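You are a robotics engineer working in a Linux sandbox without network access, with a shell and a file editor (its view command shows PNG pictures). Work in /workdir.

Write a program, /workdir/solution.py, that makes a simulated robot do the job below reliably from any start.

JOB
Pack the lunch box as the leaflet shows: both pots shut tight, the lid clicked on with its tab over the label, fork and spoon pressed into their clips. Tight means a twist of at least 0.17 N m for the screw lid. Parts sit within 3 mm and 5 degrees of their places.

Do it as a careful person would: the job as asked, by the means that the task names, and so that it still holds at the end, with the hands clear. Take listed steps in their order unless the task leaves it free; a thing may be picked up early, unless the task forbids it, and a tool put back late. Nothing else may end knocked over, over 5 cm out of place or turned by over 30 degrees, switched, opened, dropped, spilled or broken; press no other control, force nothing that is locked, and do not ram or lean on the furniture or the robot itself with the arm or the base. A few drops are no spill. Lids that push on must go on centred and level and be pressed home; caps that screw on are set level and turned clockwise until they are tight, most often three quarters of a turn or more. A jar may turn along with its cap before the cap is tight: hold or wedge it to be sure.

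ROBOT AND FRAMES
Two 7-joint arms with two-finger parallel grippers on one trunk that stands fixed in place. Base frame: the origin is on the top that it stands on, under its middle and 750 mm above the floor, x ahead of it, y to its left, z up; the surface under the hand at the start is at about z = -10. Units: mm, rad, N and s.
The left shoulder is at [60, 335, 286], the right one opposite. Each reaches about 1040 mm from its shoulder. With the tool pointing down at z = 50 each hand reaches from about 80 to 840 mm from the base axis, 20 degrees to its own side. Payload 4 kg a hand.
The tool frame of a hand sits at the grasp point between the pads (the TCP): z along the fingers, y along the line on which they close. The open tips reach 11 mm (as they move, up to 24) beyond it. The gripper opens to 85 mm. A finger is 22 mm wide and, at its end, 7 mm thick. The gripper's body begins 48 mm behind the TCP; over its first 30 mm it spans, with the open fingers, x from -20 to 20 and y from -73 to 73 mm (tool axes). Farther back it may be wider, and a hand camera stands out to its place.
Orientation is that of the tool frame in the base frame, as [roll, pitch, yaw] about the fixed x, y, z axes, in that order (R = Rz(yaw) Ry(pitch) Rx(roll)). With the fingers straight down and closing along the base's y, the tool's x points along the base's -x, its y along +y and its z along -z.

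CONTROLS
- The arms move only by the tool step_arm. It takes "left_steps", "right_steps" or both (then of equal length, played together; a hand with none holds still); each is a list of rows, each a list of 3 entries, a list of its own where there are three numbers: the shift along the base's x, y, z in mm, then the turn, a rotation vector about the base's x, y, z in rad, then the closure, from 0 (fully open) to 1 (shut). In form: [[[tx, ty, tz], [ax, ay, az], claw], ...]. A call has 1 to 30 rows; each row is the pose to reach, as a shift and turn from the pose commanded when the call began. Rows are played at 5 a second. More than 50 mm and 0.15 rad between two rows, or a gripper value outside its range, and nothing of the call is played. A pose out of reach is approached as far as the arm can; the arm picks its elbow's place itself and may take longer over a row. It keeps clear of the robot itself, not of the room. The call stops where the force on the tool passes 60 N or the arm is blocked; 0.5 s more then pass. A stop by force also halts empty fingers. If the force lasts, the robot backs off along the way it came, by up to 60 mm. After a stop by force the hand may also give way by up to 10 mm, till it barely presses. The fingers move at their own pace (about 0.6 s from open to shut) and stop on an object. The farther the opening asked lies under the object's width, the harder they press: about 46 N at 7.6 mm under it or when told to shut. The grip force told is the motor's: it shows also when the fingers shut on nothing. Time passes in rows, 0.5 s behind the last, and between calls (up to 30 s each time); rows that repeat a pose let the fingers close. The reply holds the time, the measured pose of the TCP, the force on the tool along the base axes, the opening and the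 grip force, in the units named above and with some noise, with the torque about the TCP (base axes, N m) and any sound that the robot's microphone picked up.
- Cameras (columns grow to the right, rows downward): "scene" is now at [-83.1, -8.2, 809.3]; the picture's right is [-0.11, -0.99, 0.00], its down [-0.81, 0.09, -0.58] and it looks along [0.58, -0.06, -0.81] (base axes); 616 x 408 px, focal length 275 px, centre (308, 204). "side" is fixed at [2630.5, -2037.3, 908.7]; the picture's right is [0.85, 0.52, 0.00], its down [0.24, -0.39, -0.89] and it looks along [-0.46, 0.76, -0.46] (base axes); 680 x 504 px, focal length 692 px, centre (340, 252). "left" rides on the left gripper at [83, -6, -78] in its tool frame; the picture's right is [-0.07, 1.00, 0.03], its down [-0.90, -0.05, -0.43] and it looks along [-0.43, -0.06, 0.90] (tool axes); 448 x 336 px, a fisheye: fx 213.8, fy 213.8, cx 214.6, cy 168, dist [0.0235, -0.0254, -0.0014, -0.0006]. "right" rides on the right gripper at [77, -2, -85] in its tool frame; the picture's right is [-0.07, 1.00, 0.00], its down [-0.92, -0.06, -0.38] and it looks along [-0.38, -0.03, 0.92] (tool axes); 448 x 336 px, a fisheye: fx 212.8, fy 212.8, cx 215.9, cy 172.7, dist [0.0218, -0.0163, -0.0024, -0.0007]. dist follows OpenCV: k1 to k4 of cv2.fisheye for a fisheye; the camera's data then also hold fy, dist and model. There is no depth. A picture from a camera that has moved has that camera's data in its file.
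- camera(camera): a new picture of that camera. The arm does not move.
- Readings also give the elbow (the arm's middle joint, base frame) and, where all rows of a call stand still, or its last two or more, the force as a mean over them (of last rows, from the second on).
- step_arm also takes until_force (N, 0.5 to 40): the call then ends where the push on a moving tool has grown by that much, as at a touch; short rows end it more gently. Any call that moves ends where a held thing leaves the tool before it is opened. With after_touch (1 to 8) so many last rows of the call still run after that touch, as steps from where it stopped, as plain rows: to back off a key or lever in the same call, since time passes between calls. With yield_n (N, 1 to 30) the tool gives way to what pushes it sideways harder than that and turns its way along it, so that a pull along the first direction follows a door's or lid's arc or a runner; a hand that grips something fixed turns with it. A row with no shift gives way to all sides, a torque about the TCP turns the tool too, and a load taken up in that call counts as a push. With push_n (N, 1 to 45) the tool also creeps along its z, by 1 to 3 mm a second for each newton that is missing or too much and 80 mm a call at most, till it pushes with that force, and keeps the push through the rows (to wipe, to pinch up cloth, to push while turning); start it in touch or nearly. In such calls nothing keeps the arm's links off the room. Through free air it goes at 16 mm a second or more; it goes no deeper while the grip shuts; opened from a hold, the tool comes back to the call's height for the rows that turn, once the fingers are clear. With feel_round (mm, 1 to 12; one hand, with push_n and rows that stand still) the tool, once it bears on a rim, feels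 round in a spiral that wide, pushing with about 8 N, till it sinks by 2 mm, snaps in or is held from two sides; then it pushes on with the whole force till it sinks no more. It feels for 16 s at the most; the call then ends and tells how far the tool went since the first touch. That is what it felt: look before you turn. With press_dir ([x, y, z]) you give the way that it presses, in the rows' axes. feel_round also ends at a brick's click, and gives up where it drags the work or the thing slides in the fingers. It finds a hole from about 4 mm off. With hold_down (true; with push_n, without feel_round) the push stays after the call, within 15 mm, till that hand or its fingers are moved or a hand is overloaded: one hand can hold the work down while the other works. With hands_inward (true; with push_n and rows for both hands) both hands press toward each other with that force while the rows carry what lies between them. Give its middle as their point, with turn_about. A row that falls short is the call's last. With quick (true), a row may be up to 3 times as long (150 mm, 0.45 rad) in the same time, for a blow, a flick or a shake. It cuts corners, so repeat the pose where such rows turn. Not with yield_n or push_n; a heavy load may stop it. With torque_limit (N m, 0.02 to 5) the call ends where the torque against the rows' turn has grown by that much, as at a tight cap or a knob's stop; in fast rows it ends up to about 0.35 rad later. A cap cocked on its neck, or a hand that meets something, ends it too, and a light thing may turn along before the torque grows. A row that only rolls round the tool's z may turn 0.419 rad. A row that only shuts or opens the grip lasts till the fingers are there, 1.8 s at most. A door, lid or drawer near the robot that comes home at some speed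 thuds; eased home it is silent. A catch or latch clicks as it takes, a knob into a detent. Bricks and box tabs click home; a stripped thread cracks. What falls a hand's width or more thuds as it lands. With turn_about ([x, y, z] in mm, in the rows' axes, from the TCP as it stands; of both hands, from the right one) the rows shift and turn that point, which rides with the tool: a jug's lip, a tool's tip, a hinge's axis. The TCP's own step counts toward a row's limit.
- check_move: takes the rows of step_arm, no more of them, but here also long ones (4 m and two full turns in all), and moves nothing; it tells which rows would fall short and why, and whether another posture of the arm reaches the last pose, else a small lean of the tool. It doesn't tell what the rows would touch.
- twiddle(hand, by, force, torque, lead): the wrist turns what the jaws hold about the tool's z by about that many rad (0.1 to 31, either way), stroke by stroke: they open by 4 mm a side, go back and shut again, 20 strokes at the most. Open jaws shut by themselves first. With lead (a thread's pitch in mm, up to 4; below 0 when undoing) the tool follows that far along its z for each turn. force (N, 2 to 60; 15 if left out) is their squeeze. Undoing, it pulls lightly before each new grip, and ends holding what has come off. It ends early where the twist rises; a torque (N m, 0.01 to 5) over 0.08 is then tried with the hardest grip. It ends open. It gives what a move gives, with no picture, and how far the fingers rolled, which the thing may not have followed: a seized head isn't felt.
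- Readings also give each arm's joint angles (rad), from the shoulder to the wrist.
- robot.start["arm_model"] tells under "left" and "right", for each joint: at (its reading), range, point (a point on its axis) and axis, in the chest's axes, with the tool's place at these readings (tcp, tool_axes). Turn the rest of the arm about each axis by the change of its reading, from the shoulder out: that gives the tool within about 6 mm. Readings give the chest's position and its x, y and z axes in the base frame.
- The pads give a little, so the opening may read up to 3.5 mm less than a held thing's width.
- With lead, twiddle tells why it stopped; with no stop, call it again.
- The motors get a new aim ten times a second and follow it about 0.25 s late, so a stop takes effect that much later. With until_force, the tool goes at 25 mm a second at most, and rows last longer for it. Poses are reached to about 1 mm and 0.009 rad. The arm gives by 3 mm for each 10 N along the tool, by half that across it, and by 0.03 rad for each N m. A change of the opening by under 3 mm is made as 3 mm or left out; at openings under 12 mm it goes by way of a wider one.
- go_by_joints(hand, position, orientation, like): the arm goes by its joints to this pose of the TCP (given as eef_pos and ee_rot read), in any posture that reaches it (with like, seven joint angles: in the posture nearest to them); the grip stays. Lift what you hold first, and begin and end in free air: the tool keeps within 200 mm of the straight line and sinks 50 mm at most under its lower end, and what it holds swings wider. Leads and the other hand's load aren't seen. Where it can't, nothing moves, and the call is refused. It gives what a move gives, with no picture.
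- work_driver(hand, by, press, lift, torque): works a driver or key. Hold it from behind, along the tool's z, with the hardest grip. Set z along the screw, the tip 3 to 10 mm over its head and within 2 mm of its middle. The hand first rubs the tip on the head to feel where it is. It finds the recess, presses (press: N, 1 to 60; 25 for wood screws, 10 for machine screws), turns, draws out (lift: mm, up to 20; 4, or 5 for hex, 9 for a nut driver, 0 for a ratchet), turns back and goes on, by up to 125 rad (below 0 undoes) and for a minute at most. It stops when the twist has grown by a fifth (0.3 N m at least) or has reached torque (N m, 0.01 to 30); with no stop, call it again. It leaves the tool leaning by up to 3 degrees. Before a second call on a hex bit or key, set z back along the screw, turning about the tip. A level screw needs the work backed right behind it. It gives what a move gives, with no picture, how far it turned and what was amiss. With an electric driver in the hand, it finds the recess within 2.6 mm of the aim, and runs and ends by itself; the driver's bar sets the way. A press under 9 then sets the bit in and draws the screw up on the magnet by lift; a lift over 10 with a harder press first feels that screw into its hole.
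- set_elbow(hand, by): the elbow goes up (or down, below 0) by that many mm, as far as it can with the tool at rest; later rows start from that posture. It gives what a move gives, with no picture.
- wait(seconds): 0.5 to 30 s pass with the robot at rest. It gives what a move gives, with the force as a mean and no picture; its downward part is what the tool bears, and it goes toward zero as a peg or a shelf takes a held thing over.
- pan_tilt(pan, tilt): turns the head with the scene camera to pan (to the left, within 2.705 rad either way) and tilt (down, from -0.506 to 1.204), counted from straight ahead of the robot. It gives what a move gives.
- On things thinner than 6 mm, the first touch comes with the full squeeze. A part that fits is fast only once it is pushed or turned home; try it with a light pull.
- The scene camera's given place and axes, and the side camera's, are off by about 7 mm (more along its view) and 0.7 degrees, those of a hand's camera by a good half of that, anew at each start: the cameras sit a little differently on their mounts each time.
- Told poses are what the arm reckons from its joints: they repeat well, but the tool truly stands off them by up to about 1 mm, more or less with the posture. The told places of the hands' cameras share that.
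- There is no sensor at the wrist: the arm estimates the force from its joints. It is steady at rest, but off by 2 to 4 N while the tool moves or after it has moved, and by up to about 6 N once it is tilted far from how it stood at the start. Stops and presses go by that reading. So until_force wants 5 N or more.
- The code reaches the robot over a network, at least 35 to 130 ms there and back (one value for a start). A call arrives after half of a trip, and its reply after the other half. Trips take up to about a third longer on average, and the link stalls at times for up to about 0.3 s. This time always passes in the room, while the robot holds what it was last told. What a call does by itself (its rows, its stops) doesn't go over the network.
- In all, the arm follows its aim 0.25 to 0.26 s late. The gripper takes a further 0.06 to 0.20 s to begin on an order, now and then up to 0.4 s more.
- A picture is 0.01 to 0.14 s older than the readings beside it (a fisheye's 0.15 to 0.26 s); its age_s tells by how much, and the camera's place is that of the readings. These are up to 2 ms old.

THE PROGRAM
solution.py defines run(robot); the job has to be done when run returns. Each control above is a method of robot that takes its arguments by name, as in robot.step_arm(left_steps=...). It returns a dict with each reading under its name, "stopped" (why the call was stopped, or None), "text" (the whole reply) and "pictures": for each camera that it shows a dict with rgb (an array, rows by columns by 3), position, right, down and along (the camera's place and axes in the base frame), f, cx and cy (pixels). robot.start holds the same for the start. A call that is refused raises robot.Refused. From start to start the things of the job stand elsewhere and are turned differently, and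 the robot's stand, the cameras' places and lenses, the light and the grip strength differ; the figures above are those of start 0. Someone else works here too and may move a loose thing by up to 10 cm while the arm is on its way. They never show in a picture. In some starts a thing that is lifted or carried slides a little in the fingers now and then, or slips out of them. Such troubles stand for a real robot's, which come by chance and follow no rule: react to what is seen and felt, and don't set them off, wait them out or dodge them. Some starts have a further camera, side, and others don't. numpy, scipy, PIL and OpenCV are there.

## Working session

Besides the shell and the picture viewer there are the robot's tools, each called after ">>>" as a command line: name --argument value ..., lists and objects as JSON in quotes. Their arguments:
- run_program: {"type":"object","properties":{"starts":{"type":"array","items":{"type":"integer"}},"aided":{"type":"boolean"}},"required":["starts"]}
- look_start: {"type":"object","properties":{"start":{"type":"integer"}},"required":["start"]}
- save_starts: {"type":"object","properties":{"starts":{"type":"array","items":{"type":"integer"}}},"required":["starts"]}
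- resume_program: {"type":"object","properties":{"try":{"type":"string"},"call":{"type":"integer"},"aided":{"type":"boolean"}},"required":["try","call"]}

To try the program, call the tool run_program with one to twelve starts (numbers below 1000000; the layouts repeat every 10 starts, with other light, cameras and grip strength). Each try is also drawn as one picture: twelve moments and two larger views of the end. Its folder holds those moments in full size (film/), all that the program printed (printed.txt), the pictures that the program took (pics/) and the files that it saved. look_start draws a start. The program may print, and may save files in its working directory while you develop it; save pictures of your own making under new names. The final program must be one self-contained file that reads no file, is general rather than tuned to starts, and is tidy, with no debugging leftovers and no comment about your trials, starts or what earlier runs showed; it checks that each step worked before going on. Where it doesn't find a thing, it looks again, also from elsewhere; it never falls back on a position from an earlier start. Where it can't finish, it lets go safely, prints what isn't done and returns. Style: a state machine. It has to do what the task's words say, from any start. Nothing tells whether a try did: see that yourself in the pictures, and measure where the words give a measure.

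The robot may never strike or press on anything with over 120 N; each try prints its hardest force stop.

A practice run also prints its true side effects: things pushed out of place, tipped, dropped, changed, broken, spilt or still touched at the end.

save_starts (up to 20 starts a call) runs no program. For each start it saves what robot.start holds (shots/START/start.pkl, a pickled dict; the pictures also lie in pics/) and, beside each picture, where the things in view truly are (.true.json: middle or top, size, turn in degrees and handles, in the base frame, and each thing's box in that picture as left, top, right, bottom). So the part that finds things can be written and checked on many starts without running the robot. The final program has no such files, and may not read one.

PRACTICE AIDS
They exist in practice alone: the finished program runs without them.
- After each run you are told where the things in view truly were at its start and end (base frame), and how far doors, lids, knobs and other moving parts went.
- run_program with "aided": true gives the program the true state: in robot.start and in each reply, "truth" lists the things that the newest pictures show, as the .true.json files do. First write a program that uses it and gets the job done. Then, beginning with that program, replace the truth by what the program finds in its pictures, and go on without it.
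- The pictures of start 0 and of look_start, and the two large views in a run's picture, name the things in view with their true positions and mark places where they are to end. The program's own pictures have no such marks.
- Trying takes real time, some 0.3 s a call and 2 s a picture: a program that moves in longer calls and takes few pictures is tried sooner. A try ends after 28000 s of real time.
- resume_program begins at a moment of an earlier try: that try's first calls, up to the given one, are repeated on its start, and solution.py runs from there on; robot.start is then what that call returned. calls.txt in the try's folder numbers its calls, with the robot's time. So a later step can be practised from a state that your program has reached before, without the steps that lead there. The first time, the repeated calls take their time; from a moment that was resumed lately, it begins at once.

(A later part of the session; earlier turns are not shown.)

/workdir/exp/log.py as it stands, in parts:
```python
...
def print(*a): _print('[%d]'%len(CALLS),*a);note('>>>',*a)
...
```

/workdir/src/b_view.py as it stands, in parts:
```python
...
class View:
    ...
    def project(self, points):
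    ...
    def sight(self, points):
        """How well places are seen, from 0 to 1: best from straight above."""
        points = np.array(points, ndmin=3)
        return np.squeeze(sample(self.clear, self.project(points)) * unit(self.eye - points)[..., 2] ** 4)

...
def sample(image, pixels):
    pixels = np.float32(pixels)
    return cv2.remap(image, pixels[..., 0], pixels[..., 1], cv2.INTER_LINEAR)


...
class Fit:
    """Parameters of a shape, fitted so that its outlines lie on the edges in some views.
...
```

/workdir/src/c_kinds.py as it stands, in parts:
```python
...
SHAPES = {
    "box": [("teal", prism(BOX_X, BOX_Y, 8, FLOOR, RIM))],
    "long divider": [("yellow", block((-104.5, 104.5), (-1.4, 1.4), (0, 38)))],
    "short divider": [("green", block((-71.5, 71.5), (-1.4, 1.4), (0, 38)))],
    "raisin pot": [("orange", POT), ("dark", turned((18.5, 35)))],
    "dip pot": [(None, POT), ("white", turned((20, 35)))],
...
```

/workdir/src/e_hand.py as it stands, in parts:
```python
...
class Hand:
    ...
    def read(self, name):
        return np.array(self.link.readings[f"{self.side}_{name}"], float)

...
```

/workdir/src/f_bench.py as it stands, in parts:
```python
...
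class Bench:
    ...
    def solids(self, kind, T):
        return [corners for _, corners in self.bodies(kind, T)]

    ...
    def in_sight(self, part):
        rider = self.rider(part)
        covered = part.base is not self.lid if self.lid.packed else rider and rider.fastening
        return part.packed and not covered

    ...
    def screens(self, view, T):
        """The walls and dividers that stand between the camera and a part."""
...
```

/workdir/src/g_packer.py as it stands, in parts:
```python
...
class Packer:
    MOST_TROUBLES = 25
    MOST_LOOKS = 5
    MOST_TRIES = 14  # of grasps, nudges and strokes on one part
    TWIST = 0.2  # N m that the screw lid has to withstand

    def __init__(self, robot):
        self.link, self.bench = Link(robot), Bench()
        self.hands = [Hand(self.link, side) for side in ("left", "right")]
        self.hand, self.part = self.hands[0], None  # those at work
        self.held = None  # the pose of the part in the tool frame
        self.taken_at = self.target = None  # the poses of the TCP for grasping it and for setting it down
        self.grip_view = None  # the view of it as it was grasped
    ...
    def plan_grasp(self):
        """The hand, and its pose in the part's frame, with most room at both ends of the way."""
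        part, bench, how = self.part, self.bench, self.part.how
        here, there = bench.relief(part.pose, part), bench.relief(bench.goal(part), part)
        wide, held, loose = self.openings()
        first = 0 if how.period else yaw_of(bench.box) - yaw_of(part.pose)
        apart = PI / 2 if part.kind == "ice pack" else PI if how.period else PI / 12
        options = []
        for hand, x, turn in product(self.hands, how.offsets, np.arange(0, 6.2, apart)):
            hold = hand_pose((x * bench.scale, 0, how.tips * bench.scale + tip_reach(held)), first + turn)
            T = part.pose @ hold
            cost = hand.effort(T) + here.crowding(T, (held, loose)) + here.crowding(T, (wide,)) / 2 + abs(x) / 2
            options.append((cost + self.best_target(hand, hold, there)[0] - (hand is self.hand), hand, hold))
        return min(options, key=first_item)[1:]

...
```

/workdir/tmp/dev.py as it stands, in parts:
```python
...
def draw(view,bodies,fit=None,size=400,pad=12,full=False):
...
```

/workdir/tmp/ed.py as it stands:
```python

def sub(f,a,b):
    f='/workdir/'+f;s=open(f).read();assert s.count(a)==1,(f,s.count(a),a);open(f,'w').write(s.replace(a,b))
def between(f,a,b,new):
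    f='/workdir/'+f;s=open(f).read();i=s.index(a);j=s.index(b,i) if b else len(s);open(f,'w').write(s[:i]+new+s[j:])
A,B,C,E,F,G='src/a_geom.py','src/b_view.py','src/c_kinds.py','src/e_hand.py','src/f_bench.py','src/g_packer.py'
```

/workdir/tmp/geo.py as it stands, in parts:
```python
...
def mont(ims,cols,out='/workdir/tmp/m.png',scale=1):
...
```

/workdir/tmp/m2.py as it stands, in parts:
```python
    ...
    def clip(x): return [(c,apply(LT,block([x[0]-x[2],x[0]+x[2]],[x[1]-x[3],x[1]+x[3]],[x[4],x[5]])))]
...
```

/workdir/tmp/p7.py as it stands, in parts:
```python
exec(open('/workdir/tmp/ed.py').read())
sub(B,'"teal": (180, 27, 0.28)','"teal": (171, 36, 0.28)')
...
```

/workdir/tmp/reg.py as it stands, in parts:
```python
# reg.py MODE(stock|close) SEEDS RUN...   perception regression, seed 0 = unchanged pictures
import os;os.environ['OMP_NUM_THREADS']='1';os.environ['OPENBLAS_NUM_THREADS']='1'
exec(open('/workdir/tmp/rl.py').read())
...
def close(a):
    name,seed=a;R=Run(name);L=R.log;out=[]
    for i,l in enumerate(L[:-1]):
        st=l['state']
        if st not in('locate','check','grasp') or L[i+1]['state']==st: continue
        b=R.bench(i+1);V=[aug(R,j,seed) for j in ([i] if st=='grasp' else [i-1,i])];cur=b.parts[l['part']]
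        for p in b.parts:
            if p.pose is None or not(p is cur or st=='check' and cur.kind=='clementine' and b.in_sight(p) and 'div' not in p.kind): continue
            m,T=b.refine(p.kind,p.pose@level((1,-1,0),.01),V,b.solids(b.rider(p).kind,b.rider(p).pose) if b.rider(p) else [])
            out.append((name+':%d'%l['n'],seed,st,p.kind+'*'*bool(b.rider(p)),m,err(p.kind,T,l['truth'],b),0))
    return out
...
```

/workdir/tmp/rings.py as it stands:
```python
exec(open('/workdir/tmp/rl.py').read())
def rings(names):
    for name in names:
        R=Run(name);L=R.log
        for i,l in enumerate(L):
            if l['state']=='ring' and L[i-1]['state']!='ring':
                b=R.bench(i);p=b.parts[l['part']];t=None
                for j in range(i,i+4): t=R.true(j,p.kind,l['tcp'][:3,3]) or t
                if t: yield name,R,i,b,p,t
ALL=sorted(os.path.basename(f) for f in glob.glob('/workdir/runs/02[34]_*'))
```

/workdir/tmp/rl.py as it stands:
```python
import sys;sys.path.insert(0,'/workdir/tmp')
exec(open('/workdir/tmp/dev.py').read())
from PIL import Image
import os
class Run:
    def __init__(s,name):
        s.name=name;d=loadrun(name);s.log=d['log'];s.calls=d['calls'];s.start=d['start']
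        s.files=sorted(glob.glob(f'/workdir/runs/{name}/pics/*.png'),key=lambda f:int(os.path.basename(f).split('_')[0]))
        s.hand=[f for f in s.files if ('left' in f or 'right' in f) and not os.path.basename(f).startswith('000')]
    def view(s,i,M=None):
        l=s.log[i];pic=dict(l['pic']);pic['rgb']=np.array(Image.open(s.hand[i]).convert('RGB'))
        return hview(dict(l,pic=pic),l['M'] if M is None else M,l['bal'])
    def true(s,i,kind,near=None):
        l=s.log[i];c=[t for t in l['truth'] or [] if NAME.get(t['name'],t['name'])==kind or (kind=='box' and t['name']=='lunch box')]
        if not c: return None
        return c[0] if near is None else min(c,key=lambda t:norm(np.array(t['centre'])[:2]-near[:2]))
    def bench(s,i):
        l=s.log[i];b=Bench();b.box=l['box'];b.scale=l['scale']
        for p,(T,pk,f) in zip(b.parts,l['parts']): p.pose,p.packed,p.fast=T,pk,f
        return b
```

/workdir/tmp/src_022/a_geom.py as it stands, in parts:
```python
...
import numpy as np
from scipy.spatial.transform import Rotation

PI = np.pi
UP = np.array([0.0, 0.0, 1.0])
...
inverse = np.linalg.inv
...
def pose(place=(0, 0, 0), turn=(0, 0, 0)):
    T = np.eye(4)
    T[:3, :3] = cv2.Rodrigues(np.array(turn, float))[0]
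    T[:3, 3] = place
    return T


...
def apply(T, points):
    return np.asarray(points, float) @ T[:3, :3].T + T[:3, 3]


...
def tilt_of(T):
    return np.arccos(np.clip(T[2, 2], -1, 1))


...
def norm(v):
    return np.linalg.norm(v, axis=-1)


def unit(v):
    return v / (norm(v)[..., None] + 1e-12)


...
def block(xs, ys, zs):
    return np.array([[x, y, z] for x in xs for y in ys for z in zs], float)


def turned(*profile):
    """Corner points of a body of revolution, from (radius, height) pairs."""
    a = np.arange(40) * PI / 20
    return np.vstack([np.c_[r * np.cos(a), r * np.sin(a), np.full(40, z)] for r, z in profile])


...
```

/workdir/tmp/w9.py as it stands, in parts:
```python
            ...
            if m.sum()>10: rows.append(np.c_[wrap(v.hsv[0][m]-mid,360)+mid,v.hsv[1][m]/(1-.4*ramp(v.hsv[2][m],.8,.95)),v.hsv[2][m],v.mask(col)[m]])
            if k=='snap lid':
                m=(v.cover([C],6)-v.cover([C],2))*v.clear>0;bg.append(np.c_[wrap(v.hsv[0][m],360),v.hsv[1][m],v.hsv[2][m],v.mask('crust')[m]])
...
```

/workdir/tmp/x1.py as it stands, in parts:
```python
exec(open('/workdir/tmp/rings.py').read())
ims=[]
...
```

View /workdir/tmp/m.png

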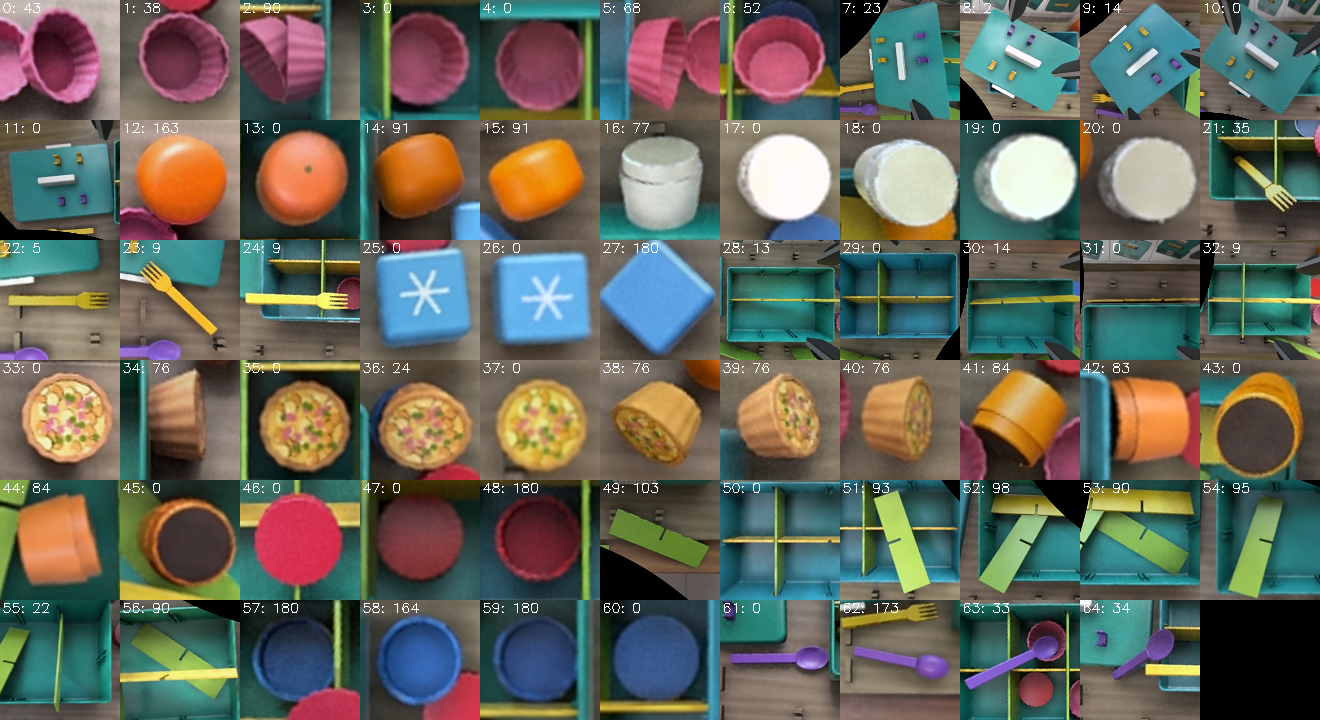

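```bash
cd /workdir && cat > src/fa_stray.py <<'E'
E
rm src/fa_stray.py; git -C /workdir status >/dev/null 2>&1; mv src/g_packer.py src/h_packer.py; sed -i "s#'src/g_packer.py'#'src/h_packer.py';S='src/g_stray.py'#" tmp/ed.py
cat > src/g_stray.py <<'E'


# ---------------------------------------------------------------------------
# Finding a part that has fallen and may lie in any way
# ---------------------------------------------------------------------------

def notches(xs, zs):
    return block(xs, (0,), zs), ((0, 1, 0), (0, -1, 0))


# Where the outline does not tell top from bottom: points on fine details, and the sides that show them.
DETAILS = {"long divider": notches((-35, 35), (24, 28, 32)), "short divider": notches((0,), (6, 10, 14)),
           "screw lid": (turned((20, 0)), (-UP,)), "snap lid": (turned((20, 0)), (-UP,)),
           "clementine": (turned((1.5, 38)), (UP,)), "ice pack": (turned((4, 24.6)), (UP,))}


def middle_of(kind):
    corners = np.vstack([corners for _, corners in SHAPES[kind]])
    return (corners.min(0) + corners.max(0)) / 2


@lru_cache(maxsize=None)
def patches(kind):
    """For each colour, points all over the part about its middle, with normals as long as their
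    share of the surface. Further colours show from above only."""
    random, main, result = np.random.default_rng(0), SHAPES[kind][0][0], {}
    for colour in dict(SHAPES[kind]):
        hulls = [ConvexHull(corners, qhull_options="QJ") for c, corners in SHAPES[kind] if c == colour]
        faces = np.vstack([hull.points[hull.simplices] for hull in hulls])
        normals = np.vstack([hull.equations[:, :3] for hull in hulls])
        areas = norm(np.cross(faces[:, 1] - faces[:, 0], faces[:, 2] - faces[:, 0]))
        run = np.cumsum(areas * ((normals[:, 2] > 0.5) | (colour == main)))
        count, weight = (120, 4) if colour == main else (12, 0.3)
        k = np.searchsorted(run, (np.arange(count) + 0.5) / count * run[-1])
        points = np.einsum("nk,nkj->nj", random.dirichlet((1, 1, 1), count), faces[k])
        result.setdefault(colour or "white", (points - middle_of(kind), normals[k] * weight / count))
    return result


class Hunt:
    """The signs of a part in some views, without those that known things account for."""

    def __init__(self, bench, kind, views):
        self.bench, self.kind, self.views = bench, kind, views
        self.origin = pose(-middle_of(kind) * bench.scale)
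        known = [corners for part in bench.parts if part.pose is not None and (bench.in_sight(part) or not part.packed)
                 for corners in bench.solids(part.kind, part.pose)]
        known += bench.solids("box", bench.box) * (kind == "box lid")
        self.signs = {}
        for view in views:
            covers = [view.cover([corners], 2) * view.clear > 0 for corners in known]
            for colour in patches(kind):
                mask, free = view.mask(colour), view.clear.copy()
                for cover in covers:
                    free[cover] *= mask[cover].sum() < 0.4 * cover.sum()
                around = cv2.blur(mask * free, (101, 101)) / (cv2.blur(free, (101, 101)) + 0.01)
                self.signs[view, colour] = (mask - np.maximum(around, 0.3)) * free

    def spots(self):
        """The places on the board, likeliest first, at which the part's colour shows from all sides."""
        bench, colour, total, seen = self.bench, next(iter(patches(self.kind))), 0, 0.5
        axes = np.arange(0, 80, 6), np.arange(-260, bench.rear + 30, 5), np.arange(-480, 481, 5)
        grid = apply(bench.first_place, np.stack(np.meshgrid(*axes, indexing="ij")[::-1], -1))
        flat = grid.reshape(-1, len(axes[2]), 3)
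        for view in self.views:
            weight = view.sight(flat)
            total, seen = total + weight * sample(self.signs[view, colour], view.project(flat)), seen + weight
        score = gaussian_filter((total / seen).clip(0).reshape(grid.shape[:3]) ** 2, 2)
        for _ in range(3):
            place = grid.reshape(-1, 3)[score.argmax()]
            score[norm((grid - place)[..., :2]) < 70] = 0
            yield place

    def scores(self, places, turns):
        total = 0
        for colour, (points, normals) in patches(self.kind).items():
            world = places[:, None] + self.bench.scale * points @ turns.transpose(0, 2, 1)
            for view in self.views:
                facing = (np.einsum("mi,mij->mj", unit(view.eye - places), turns) @ normals.T).clip(0)
                total = total + (facing * sample(self.signs[view, colour], view.project(world))).sum(1)
        return total / len(self.views)

    def guesses(self, place, random):
        """Poses of the part's middle: many at random, of which ever fewer are improved ever more finely."""
        size = norm(next(iter(patches(self.kind).values()))[0]).max()
        places = place + random.normal(0, 10 + size / 4, (1536, 3)) * (1, 1, 0.6)
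        turns = Rotation.from_quat(random.normal(size=(1536, 4))).as_matrix()
        scores = self.scores(places, turns)
        for count, step in ((256, 8), (128, 6), (64, 4), (32, 3), (16, 2), (8, 1)):
            best = np.argsort(-scores)[:count]
            places, turns, scores = places[best], turns[best], scores[best]
            for _ in range(int(200 / np.sqrt(count))):
                shifted = places + random.normal(0, step, (count, 3))
                tipped = turns @ Rotation.from_rotvec(random.normal(0, step, (count, 3)) / (20, size, size)).as_matrix()
                tried = self.scores(shifted, tipped)
                better = tried > scores
                places[better], turns[better], scores[better] = shifted[better], tipped[better], tried[better]
        return [pose(place, Rotation.from_matrix(turn).as_rotvec()) for place, turn in zip(places, turns)]

    def refine(self, T):
        def build(x, view):
            moved = T @ pose(x[:3], x[3:])
            bodies = self.bench.bodies(self.kind, moved @ self.origin)
            main, from_above = bodies[0][0], unit(view.eye - T[:3, 3]) @ T[:3, 2] > 0.6
            return [((colour or "white") if colour == main or (main and from_above) else None, corners)
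                    for colour, corners in bodies]

        fit = Fit(build, np.zeros(6), (5, 5, 5, 0.2, 0.2, 0.2), self.views, (8, 5, 3, 2),
                  lambda view: self.bench.screens(view, T))
        T = T @ pose(fit.x[:3], fit.x[3:])
        return fit.merit + self.scores(T[None, :3, 3], T[None, :3, :3])[0], T

    def detail(self, T):
        """How clearly the fine details show where they would be; 0 if no view could see them."""
        points, sides = DETAILS[self.kind]
        points, shown = apply(T @ self.origin, points * self.bench.scale), []
        for view in self.views:
            pixels = view.project(points)[None]
            free = sample(view.clear * (1 - view.cover(self.bench.screens(view, T), 3)), pixels) > 0.9
            if (np.array(sides) @ T[:3, :3].T @ unit(view.eye - points.mean(0))).max() > 0.3 and free.mean() > 0.3:
                plain = cv2.medianBlur(np.uint8(view.rgb * 200), 13) / np.float32(200)
                fine = norm(cv2.GaussianBlur(np.log(view.rgb + 0.1) - np.log(plain + 0.1), (0, 0), 0.8))
                shown.append(sample(cv2.dilate(fine, np.ones((3, 3))), pixels)[free].mean() - 0.0)
        return np.median(shown or 0)

    def near(self, place, random):
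        """The rank and the pose of the part, if it lies near the place."""
        guesses = self.guesses(place, random)[:3]
        rank, T = max(map(self.refine, guesses), key=first_item)
        flipped = [T @ pose(turn=turn) for turn in ((PI, 0, 0), (0, PI, 0), (0, 0, PI))]
        if self.kind in DETAILS:
            T = max(T, flipped[0], key=lambda T: self.detail(T) + 0.01 * T[2, 2])
        else:
            rank, T = max([(rank, T), *map(self.refine, flipped)], key=first_item)
        return rank, T @ self.origin
E
python3 - <<'E'
exec(open('tmp/ed.py').read())
sub(A,'from scipy.spatial.transform','from scipy.ndimage import gaussian_filter\nfrom scipy.spatial import ConvexHull, cKDTree\nfrom scipy.spatial.transform')
E
cat > tmp/x2.py <<'E'
import os;os.environ['OMP_NUM_THREADS']='1';os.environ['OPENBLAS_NUM_THREADS']='1'
exec(open('/workdir/tmp/rings.py').read())
cv2.setNumThreads(0)
from multiprocessing import Pool
CASES=sorted(rings(ALL),key=lambda r:r[4].kind)
def job(n):
    name,R,i,b,p,t=CASES[n];p.pose=None;b.first_place=b.box;b.rear=200
    V=[R.view(j) for j in range(i,i+4)];t0=time.time();H=Hunt(b,p.kind,V);rng=np.random.default_rng(n+int(os.environ.get('SEED',0)))
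    rank,T=H.near(np.array(t['centre'])+rng.normal(0,7,3),rng);C=T@inverse(H.origin)
    s='%d %s r%.2f e%.1f %d/%d'%(n,p.kind[:5],rank,norm(C[:3,3]-t['centre']),np.degrees(tilt_of(T)),t['tilt'])
    if p.kind in DETAILS: s+=' d%.2f/%.2f'%(H.detail(C),H.detail(C@pose(turn=(PI,0,0))))
    if abs(np.degrees(tilt_of(T))-t['tilt'])>8 or norm(C[:3,3]-t['centre'])>6: s+=' BAD'
    v=max(V,key=lambda v:v.sight(t['centre']));im=draw(v,b.bodies(p.kind,T),size=200);cv2.putText(im,str(n),(2,12),0,.45,(255,255,255))
    return s,im,time.time()-t0
with Pool(2) as pool: O=pool.map(job,[int(a) for a in sys.argv[1:]] or range(len(CASES)),1)
print(' | '.join(o[0] for o in O),np.mean([o[2] for o in O]));mont([o[1] for o in O if 'BAD' in o[0] or len(O)<19] or [O[0][1]],6)
E
time python3 tmp/x2.py
```

```text
0 bakin r1.50 e4.3 38/43 | 1 bakin r1.38 e67.3 16/38 BAD | 2 bakin r1.15 e11.3 8/90 BAD | 3 bakin r1.77 e2.4 1/0 | 4 bakin r1.81 e2.2 0/0 | 5 bakin r1.15 e8.3 24/68 BAD | 6 bakin r1.69 e1.6 51/52 | 7 box l r1.59 e3.8 22/23 | 8 box l r1.58 e5.0 1/2 | 9 box l r1.68 e3.6 14/14 | 10 box l r1.44 e4.7 0/0 | 11 box l r1.35 e3.7 0/0 | 12 cleme r1.60 e1.8 16/163 d0.10/0.00 BAD | 13 cleme r1.37 e1.1 12/0 d0.22/0.00 BAD | 14 cleme r1.11 e2.2 52/91 d0.11/0.00 BAD | 15 cleme r1.46 e1.6 88/91 d0.08/0.00 | 16 dip p r0.92 e2.9 171/77 BAD | 17 dip p r1.38 e1.9 0/0 | 18 dip p r1.41 e1.9 0/0 | 19 dip p r1.38 e1.1 0/0 | 20 dip p r1.41 e0.8 0/0 | 21 fork r0.70 e51.3 95/35 BAD | 22 fork r1.94 e1.4 175/5 BAD | 23 fork r1.88 e0.8 172/9 BAD | 24 fork r1.80 e1.5 172/9 BAD | 25 ice p r1.90 e0.6 0/0 d0.24/0.00 | 26 ice p r1.89 e0.8 0/0 d0.14/0.00 | 27 ice p r1.85 e1.2 1/180 d0.02/0.00 BAD | 28 long  r1.24 e1.5 13/13 d0.67/0.16 | 29 long  r0.73 e14.1 35/0 d0.19/0.10 BAD | 30 long  r1.33 e0.5 13/14 d0.44/0.18 | 31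 long  r0.97 e0.9 0/0 d0.78/0.11 | 32 long  r1.16 e0.4 9/9 d0.53/0.18 | 33 quich r1.03 e0.9 0/0 | 34 quich r0.66 e6.8 139/76 BAD | 35 quich r1.50 e1.1 3/0 | 36 quich r1.37 e1.1 23/24 | 37 quich r1.58 e0.9 3/0 | 38 quich r1.11 e1.7 54/76 BAD | 39 quich r0.95 e2.1 132/76 BAD | 40 quich r0.91 e3.6 144/76 BAD | 41 raisi r1.50 e1.1 84/84 | 42 raisi r1.05 e2.7 140/83 BAD | 43 raisi r1.16 e1.2 0/0 | 44 raisi r0.95 e1.1 164/84 BAD | 45 raisi r1.03 e0.8 0/0 | 46 screw r1.69 e1.0 178/0 d0.06/0.00 BAD | 47 screw r1.70 e1.5 169/0 d0.09/0.00 BAD | 48 screw r1.80 e3.0 166/180 d0.28/0.00 BAD | 49 short r1.99 e0.9 103/103 d1.00/0.04 | 50 short r0.63 e19.7 29/0 d0.50/0.11 BAD | 51 short r1.85 e1.8 92/93 d1.44/0.01 | 52 short r1.26 e0.3 99/98 d1.61/0.02 | 53 short r1.55 e1.1 89/90 d0.93/0.02 | 54 short r1.77 e0.9 94/95 d1.05/0.02 | 55 short r1.84 e98.4 95/22 d1.47/0.02 BAD | 56 short r1.63 e0.7 86/90 d0.69/0.03 | 57 snap  r1.63 e2.8 158/180 d0.32/0.00 BAD | 58 snap  r1.22 e0.3 162/164 d0.41/0.00 | 59 snap  r1.83 e2.3 173/180 d0.23/0.00 | 60 snap  r1.79 e3.6 164/0 d0.09/0.00 BAD | 61 spoon r1.94 e3.3 175/0 BAD | 62 spoon r1.99 e0.8 172/173 | 63 spoon r1.59 e0.9 34/33 | 64 spoon r1.62 e0.4 34/34 0.7688522632305439
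real	0m28.182s
user	0m54.108s
sys	0m0.884s
```

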